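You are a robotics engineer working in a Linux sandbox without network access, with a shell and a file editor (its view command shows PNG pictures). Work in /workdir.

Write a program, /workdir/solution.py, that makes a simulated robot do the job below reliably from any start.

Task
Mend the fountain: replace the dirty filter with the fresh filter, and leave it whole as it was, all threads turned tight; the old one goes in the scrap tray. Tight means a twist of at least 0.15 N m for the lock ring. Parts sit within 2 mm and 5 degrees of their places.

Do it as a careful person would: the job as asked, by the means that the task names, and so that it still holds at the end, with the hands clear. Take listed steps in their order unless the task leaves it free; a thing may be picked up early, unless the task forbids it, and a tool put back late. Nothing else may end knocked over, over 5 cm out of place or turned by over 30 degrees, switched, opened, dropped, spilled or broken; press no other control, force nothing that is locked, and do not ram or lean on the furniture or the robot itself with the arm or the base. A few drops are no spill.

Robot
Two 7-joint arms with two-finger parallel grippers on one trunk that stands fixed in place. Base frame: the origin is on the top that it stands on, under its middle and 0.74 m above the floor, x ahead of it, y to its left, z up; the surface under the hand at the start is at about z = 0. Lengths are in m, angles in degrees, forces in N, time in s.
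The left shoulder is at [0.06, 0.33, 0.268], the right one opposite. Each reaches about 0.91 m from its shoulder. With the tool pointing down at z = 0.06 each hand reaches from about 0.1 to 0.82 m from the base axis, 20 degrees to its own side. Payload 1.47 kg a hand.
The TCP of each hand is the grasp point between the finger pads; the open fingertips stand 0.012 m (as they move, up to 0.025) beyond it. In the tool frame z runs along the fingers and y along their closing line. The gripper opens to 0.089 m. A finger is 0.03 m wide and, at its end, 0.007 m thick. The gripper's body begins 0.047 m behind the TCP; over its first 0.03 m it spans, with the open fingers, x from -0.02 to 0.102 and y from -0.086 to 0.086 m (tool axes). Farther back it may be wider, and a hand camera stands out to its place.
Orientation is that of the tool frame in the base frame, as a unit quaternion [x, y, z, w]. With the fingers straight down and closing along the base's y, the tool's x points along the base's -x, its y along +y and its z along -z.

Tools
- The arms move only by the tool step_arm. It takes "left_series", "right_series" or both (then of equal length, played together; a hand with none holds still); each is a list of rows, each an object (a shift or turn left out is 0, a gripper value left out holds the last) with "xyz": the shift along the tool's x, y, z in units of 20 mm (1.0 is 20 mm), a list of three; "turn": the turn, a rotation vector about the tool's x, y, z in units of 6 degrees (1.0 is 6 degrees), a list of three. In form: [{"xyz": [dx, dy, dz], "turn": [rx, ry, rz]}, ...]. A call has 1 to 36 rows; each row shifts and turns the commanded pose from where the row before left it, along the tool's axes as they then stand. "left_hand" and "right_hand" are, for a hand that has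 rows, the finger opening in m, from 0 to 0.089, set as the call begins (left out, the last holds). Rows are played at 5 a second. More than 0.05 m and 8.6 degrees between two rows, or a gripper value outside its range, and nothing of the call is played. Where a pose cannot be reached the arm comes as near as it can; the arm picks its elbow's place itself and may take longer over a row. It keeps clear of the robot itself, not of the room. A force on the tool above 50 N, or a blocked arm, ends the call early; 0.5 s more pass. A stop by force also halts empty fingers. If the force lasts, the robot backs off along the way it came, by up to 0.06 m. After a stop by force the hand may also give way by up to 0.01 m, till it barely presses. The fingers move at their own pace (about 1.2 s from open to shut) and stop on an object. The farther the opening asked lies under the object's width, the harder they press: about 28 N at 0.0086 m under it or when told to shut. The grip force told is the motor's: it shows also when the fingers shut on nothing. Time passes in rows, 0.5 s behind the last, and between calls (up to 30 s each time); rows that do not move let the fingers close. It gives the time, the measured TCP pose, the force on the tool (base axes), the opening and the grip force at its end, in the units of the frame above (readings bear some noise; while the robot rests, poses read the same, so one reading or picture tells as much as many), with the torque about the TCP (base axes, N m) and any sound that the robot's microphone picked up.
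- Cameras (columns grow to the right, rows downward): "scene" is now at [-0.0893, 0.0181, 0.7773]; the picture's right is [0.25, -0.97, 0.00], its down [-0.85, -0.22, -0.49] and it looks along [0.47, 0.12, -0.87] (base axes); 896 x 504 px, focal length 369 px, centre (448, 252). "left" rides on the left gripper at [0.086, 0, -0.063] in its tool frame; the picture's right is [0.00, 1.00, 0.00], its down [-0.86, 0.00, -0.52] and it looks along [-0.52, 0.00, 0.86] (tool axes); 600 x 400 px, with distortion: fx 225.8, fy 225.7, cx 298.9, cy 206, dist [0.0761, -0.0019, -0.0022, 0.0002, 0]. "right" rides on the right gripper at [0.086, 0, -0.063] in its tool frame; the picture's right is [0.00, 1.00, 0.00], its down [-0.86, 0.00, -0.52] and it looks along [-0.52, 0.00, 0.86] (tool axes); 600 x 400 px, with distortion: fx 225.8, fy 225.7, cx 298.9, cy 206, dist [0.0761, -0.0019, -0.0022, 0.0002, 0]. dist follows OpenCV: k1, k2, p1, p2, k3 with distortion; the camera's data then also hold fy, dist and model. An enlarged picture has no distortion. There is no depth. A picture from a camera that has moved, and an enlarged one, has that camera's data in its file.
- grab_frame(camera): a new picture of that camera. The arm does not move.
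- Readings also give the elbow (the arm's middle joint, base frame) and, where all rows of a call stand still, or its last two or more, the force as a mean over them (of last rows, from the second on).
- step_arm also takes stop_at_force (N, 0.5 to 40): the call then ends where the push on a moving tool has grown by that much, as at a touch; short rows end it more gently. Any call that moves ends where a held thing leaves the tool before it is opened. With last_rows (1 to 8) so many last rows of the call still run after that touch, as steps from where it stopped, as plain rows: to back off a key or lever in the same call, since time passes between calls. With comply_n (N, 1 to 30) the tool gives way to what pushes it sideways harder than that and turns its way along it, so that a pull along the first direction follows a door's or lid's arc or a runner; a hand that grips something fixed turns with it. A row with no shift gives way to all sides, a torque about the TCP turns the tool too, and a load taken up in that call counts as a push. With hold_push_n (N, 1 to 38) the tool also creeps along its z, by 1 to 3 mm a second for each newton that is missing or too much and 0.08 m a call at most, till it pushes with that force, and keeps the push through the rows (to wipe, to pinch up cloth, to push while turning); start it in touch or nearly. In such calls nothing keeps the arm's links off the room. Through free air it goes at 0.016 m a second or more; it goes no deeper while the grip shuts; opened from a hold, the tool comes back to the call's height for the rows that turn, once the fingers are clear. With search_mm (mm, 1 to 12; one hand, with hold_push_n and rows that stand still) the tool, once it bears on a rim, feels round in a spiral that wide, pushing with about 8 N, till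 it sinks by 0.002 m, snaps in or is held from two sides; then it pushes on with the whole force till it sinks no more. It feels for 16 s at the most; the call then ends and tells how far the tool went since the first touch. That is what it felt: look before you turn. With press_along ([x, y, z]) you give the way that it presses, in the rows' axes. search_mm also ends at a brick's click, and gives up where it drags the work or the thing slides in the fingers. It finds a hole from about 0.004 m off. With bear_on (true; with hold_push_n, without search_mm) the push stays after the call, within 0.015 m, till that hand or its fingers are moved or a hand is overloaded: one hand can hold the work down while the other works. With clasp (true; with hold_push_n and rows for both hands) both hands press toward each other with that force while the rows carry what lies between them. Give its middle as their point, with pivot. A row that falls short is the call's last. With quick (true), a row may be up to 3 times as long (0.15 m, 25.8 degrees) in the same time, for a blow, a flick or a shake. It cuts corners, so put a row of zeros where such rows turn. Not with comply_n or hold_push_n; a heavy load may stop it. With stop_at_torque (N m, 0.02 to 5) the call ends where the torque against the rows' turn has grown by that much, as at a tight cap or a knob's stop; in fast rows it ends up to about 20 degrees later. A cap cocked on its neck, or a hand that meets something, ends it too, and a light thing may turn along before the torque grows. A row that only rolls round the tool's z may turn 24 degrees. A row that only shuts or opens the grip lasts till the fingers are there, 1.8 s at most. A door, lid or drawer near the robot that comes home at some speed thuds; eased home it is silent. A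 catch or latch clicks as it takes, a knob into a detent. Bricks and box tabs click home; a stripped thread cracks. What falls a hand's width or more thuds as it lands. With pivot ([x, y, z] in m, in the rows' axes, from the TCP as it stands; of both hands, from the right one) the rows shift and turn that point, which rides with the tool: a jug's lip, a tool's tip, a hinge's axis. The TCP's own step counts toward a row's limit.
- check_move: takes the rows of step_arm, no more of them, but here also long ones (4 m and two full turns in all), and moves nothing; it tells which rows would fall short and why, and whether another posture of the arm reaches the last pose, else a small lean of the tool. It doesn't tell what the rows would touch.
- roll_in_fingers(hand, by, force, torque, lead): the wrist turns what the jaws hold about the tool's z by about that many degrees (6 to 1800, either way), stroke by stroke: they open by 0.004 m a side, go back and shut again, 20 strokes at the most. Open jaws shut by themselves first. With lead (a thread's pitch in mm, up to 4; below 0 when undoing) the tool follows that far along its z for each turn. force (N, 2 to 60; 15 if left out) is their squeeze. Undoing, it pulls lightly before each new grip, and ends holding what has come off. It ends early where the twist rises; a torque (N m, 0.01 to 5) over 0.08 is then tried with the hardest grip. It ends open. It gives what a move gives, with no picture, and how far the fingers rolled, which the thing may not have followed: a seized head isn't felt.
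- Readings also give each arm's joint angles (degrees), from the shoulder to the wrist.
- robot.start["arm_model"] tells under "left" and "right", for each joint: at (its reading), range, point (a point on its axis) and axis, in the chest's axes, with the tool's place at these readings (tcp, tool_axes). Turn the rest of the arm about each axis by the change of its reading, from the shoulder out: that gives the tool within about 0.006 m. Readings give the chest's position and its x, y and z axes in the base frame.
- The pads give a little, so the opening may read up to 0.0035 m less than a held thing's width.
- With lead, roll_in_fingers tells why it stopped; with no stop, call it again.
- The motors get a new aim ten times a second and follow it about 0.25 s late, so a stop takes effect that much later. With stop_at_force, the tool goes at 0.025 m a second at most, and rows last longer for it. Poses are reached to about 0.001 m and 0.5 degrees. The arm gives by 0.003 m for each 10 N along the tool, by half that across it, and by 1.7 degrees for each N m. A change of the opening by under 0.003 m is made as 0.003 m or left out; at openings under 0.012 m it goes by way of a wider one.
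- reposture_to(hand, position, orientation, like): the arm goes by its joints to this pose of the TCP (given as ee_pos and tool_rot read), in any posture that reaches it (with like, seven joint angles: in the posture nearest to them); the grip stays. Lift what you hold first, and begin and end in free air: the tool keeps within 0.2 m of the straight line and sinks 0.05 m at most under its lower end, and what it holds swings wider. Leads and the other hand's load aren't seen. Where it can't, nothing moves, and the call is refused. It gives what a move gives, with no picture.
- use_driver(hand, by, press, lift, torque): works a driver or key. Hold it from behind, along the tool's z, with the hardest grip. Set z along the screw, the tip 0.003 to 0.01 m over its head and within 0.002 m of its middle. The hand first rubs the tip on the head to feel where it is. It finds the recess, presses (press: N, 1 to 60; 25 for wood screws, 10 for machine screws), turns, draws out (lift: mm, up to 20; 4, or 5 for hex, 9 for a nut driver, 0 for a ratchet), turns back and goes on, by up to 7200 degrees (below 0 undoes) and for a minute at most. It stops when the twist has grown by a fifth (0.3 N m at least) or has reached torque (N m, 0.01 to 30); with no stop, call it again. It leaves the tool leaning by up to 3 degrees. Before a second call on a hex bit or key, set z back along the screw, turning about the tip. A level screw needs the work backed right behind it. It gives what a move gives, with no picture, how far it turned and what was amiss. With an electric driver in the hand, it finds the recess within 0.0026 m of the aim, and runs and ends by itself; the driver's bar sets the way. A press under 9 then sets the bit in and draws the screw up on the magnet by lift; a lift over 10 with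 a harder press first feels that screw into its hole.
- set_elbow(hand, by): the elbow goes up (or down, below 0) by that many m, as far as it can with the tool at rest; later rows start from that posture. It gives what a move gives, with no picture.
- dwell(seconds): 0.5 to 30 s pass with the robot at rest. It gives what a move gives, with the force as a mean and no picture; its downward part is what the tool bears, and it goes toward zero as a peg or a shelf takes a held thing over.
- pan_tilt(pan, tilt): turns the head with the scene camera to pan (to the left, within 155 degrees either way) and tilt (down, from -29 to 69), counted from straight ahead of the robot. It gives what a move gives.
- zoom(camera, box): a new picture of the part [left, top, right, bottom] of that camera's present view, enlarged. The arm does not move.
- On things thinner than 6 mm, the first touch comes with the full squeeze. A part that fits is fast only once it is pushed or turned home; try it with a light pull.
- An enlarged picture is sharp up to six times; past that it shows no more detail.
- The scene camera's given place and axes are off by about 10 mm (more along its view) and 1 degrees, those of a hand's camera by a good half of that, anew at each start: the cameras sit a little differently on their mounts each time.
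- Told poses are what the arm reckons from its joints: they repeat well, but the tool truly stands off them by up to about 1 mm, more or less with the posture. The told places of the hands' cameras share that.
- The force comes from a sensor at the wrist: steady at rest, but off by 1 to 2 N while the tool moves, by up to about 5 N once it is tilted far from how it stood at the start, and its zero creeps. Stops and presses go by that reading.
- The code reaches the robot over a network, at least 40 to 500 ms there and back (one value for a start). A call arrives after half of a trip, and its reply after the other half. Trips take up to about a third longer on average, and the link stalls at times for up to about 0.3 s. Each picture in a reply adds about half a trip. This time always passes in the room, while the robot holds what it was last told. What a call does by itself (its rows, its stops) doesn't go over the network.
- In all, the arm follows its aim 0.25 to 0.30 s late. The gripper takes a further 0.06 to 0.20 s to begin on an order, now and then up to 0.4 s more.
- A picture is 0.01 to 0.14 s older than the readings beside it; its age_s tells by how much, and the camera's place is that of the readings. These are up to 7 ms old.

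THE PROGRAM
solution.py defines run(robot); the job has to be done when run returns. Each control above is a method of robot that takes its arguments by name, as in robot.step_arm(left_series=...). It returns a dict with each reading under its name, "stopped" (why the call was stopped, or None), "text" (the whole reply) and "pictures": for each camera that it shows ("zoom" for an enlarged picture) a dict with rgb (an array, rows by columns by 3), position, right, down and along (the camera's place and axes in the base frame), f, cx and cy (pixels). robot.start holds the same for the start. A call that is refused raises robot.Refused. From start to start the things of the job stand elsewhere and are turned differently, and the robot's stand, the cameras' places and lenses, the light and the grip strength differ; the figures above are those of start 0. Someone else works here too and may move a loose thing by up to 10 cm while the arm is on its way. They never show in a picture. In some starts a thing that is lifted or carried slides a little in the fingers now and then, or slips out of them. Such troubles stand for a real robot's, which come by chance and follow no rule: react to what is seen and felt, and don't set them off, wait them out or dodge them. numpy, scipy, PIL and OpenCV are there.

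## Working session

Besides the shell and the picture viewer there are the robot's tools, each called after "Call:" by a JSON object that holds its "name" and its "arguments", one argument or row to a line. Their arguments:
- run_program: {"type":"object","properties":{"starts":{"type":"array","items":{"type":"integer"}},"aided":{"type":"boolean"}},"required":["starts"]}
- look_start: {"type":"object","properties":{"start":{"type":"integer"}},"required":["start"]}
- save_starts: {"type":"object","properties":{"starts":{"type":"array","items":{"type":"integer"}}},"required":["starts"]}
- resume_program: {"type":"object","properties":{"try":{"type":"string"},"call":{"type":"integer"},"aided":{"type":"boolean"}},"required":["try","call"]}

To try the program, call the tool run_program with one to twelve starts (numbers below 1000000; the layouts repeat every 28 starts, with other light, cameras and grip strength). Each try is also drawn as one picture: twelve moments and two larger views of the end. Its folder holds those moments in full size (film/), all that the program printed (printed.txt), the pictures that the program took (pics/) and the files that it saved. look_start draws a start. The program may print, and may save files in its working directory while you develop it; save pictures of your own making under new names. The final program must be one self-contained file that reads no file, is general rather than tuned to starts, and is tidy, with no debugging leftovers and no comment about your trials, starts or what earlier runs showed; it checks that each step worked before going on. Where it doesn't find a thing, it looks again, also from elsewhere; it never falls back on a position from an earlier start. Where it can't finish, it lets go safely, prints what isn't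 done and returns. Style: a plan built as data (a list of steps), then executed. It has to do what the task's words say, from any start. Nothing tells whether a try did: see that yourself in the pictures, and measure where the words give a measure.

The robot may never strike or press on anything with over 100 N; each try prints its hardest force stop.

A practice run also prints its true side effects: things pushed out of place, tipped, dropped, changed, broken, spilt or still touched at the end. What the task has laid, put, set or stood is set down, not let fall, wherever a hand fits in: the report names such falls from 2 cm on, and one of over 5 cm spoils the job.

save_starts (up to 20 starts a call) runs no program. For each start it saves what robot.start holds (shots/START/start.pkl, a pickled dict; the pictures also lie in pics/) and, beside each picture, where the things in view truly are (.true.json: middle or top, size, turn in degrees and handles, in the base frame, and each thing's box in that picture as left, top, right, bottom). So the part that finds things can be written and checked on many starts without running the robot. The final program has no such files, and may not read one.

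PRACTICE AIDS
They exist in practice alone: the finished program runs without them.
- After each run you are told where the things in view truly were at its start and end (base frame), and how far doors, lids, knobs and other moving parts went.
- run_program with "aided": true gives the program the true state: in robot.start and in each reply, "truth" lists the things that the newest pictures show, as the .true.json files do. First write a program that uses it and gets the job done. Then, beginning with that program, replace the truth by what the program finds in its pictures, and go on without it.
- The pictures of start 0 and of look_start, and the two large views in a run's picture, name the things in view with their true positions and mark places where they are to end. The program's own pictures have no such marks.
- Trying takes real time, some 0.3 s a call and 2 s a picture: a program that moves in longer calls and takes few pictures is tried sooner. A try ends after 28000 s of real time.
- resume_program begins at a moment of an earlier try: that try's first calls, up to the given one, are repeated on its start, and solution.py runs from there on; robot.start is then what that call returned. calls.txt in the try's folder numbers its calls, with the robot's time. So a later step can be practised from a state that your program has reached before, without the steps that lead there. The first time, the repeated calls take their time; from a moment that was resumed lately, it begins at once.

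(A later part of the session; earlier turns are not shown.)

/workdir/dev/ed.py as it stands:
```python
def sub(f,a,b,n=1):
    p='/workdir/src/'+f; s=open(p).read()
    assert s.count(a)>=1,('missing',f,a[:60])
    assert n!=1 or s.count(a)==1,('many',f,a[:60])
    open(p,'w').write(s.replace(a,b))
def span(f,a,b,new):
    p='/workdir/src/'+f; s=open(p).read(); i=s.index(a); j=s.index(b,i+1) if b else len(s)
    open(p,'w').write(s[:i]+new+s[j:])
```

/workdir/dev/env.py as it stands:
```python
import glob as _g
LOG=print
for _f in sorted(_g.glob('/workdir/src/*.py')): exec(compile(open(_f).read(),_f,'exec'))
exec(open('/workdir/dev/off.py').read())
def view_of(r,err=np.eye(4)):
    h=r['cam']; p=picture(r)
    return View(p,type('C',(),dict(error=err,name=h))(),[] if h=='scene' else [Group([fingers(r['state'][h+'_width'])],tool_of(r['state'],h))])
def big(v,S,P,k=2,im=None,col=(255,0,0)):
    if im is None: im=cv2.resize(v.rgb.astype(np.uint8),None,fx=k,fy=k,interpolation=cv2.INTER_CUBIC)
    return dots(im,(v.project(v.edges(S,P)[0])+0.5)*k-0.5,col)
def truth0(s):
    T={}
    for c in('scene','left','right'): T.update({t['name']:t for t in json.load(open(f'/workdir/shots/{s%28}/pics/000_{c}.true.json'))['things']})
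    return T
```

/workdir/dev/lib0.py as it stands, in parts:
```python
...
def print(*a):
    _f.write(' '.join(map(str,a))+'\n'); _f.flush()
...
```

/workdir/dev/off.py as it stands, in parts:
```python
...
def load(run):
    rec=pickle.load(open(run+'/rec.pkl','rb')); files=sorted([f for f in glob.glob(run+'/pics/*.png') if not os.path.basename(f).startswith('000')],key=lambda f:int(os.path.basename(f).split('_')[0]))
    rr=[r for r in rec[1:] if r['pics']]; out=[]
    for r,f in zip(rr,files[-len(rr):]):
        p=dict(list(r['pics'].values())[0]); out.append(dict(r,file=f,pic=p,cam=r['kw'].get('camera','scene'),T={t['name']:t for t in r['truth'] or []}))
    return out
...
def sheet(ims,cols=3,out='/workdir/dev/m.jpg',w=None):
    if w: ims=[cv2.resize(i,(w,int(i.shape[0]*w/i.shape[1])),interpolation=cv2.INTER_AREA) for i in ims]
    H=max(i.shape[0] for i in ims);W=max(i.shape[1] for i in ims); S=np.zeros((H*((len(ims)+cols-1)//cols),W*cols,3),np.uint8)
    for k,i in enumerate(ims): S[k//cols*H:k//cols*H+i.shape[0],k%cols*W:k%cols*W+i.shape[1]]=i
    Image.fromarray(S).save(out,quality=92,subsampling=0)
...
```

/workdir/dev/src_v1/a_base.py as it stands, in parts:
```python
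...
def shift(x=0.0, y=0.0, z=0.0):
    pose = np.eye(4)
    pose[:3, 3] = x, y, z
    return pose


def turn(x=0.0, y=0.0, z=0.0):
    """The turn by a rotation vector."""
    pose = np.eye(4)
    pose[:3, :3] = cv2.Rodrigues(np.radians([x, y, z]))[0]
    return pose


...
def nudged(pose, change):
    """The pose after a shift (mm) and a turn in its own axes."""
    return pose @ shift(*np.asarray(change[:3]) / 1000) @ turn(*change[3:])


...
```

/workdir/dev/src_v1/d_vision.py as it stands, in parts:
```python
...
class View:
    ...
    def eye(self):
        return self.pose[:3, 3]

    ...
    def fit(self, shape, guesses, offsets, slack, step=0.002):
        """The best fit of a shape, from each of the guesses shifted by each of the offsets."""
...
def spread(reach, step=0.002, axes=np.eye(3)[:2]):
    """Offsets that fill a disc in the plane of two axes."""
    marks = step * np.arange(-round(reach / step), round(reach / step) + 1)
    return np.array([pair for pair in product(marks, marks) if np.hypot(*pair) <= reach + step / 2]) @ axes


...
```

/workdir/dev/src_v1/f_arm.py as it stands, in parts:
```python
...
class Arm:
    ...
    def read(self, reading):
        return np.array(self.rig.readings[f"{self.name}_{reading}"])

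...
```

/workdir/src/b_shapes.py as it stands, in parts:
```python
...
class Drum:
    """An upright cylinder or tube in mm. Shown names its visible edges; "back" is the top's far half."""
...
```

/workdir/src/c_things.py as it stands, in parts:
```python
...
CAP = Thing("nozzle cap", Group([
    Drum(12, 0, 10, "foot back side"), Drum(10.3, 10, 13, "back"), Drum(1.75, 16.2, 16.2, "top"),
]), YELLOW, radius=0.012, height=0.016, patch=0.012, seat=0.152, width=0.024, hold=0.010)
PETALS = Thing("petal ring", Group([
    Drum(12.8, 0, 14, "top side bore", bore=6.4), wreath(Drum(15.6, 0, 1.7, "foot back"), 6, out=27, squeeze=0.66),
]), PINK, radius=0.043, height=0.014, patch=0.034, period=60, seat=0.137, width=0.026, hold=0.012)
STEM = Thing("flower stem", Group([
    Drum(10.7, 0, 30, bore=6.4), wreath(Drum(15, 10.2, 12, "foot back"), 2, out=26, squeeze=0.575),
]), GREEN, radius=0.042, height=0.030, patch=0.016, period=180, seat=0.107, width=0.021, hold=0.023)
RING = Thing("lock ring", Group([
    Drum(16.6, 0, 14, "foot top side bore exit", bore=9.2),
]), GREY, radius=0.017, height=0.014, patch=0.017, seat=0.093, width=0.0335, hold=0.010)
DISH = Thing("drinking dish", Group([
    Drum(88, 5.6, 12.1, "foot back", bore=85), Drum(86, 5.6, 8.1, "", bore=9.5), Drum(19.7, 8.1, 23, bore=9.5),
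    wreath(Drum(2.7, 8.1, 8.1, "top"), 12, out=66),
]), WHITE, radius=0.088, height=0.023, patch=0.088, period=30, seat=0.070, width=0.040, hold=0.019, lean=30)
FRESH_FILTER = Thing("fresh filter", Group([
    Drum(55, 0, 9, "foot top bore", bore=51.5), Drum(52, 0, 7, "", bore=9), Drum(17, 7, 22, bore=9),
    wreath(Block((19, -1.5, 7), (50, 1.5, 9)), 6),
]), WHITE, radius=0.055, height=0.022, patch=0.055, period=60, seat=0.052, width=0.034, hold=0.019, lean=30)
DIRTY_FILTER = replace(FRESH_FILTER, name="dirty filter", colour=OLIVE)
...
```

View /workdir/dev/m.jpg

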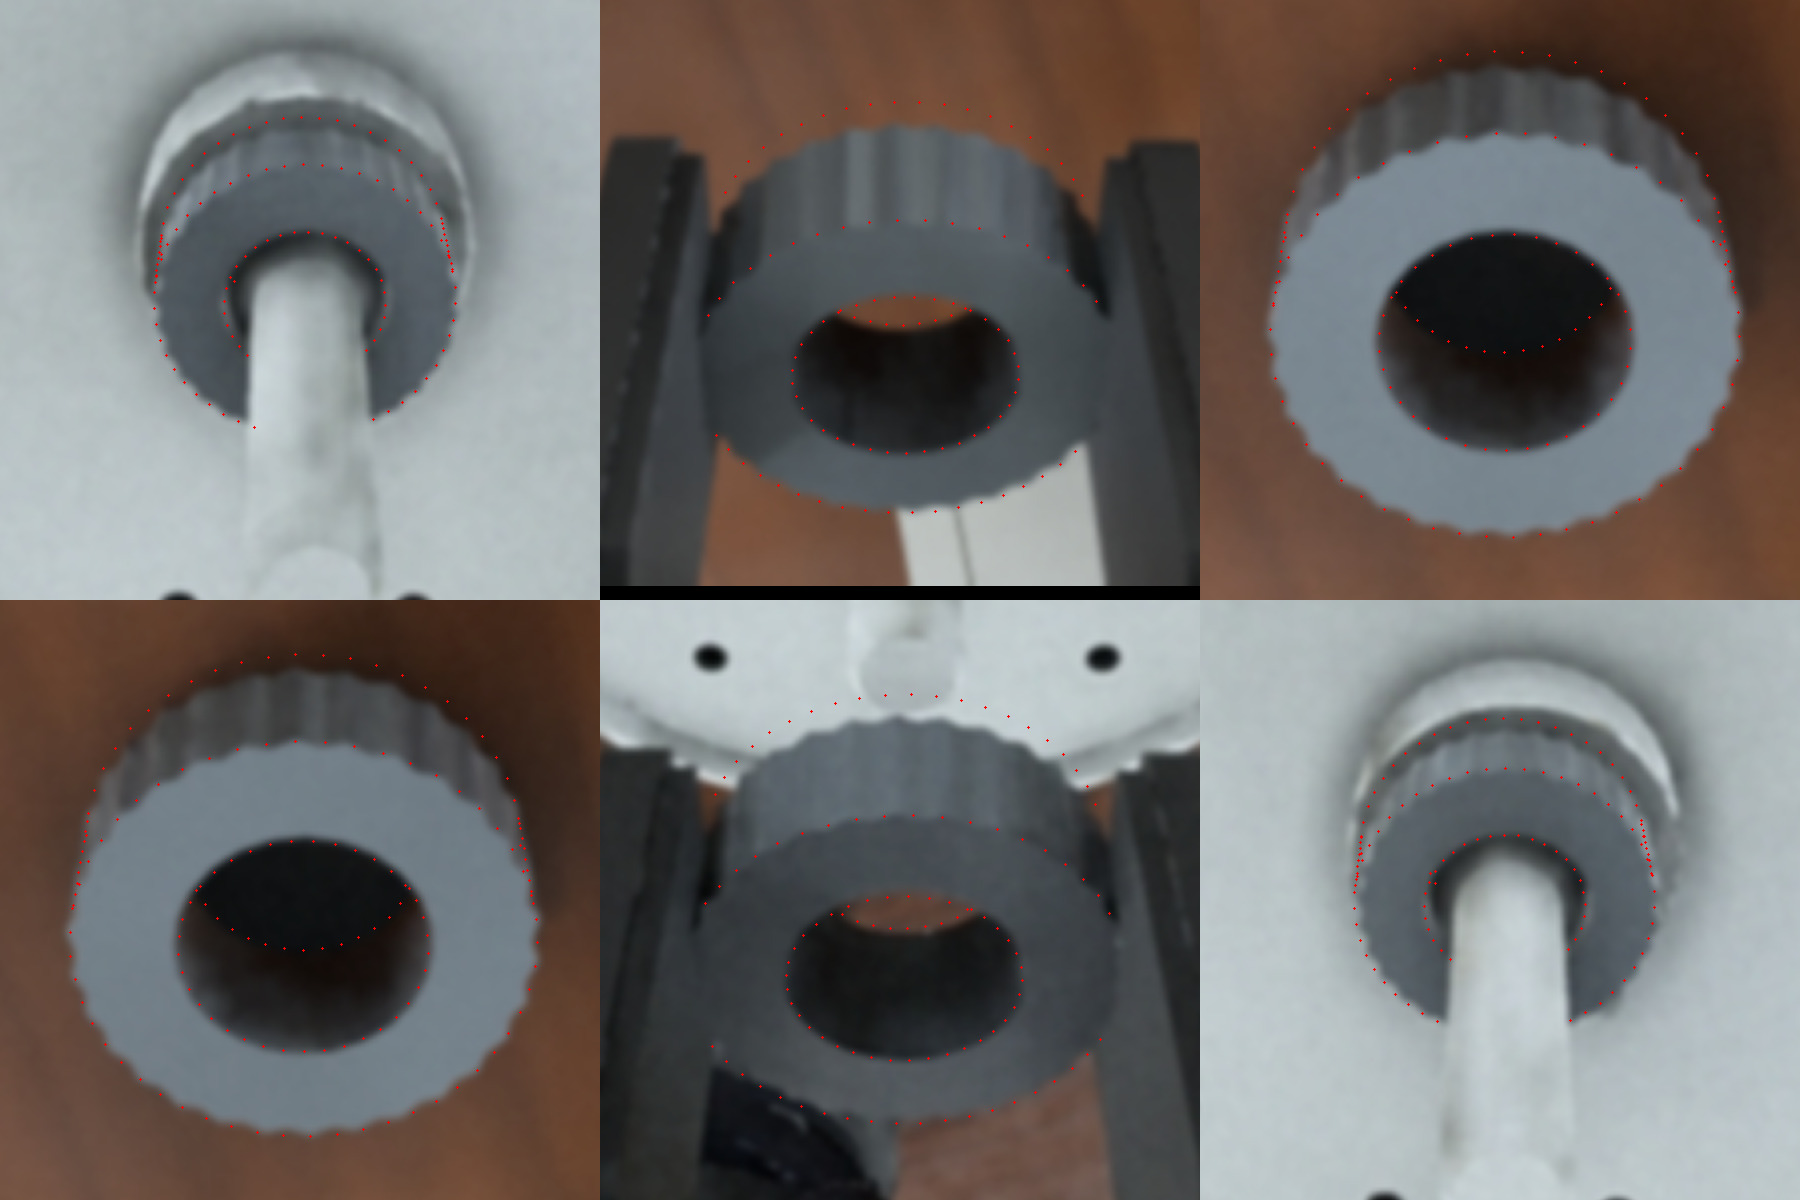

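```bash
cd /workdir && cat > dev/e1.py <<'E'
exec(open('/workdir/dev/ed.py').read())
sub('c_things.py','Drum(16.6, 0, 14, "foot top side bore exit", bore=9.2)','Drum(16.6, 3, 14, bore=9), Drum(12, 0, 3, "exit", bore=9)')
E
python3 dev/e1.py; cat > dev/u2.py <<'E'
exec(open('/workdir/dev/env.py').read())
R=load('/workdir/runs/016_start3')
err=dict(zip(('scene','left','right'),[nudged(np.eye(4),c) for c in [[3.7,2.3,-2.4,-0.3,0.3,0.4],[-5.8,1.0,-0.9,0.7,0.1,-0.1],[-0.1,-1.0,2.1,-0.4,-0.2,-0.5]]]))
ims=[]
for n,th in ((97,RING),(171,RING),(52,CAP),(65,PETALS),(79,STEM),(73,STEM),(114,DISH),(129,DIRTY_FILTER),(143,FRESH_FILTER)):
    r=[r for r in R if r['n']==n][0]; v=view_of(r,err[r['cam']]); t=r['T'][th.name]
    g=shift(*np.array(t['centre'])-(0,0,th.height/2))@turn(z=t['yaw'])
    q,P=v.fit(th.shape,[g],spread(.002),(2,2,2,4,4,4)); print(n,th.name,round(q,2),((P-g)[:3,3]*1000).round(1))
    ims.append(big(v,th.shape,P,k=2))
sheet(ims,3,w=660)
E
python3 dev/u2.py
```

```text
97 lock ring 0.46 [-0.1  0.2 -0.5]
171 lock ring 0.67 [-0.2 -0.2 -0. ]
52 nozzle cap 0.77 [0.5 0.2 0.3]
65 petal ring 0.72 [-0.6  0.  -0.4]
79 flower stem 0.71 [-0.7  0.9  0.1]
73 flower stem 0.68 [ 1.7  0.1 -0.4]
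114 drinking dish 0.74 [-0.3  0.1 -0. ]
129 dirty filter 0.59 [-1.   0.4  0. ]
143 fresh filter 0.64 [-0.4  0.6 -0.4]
```

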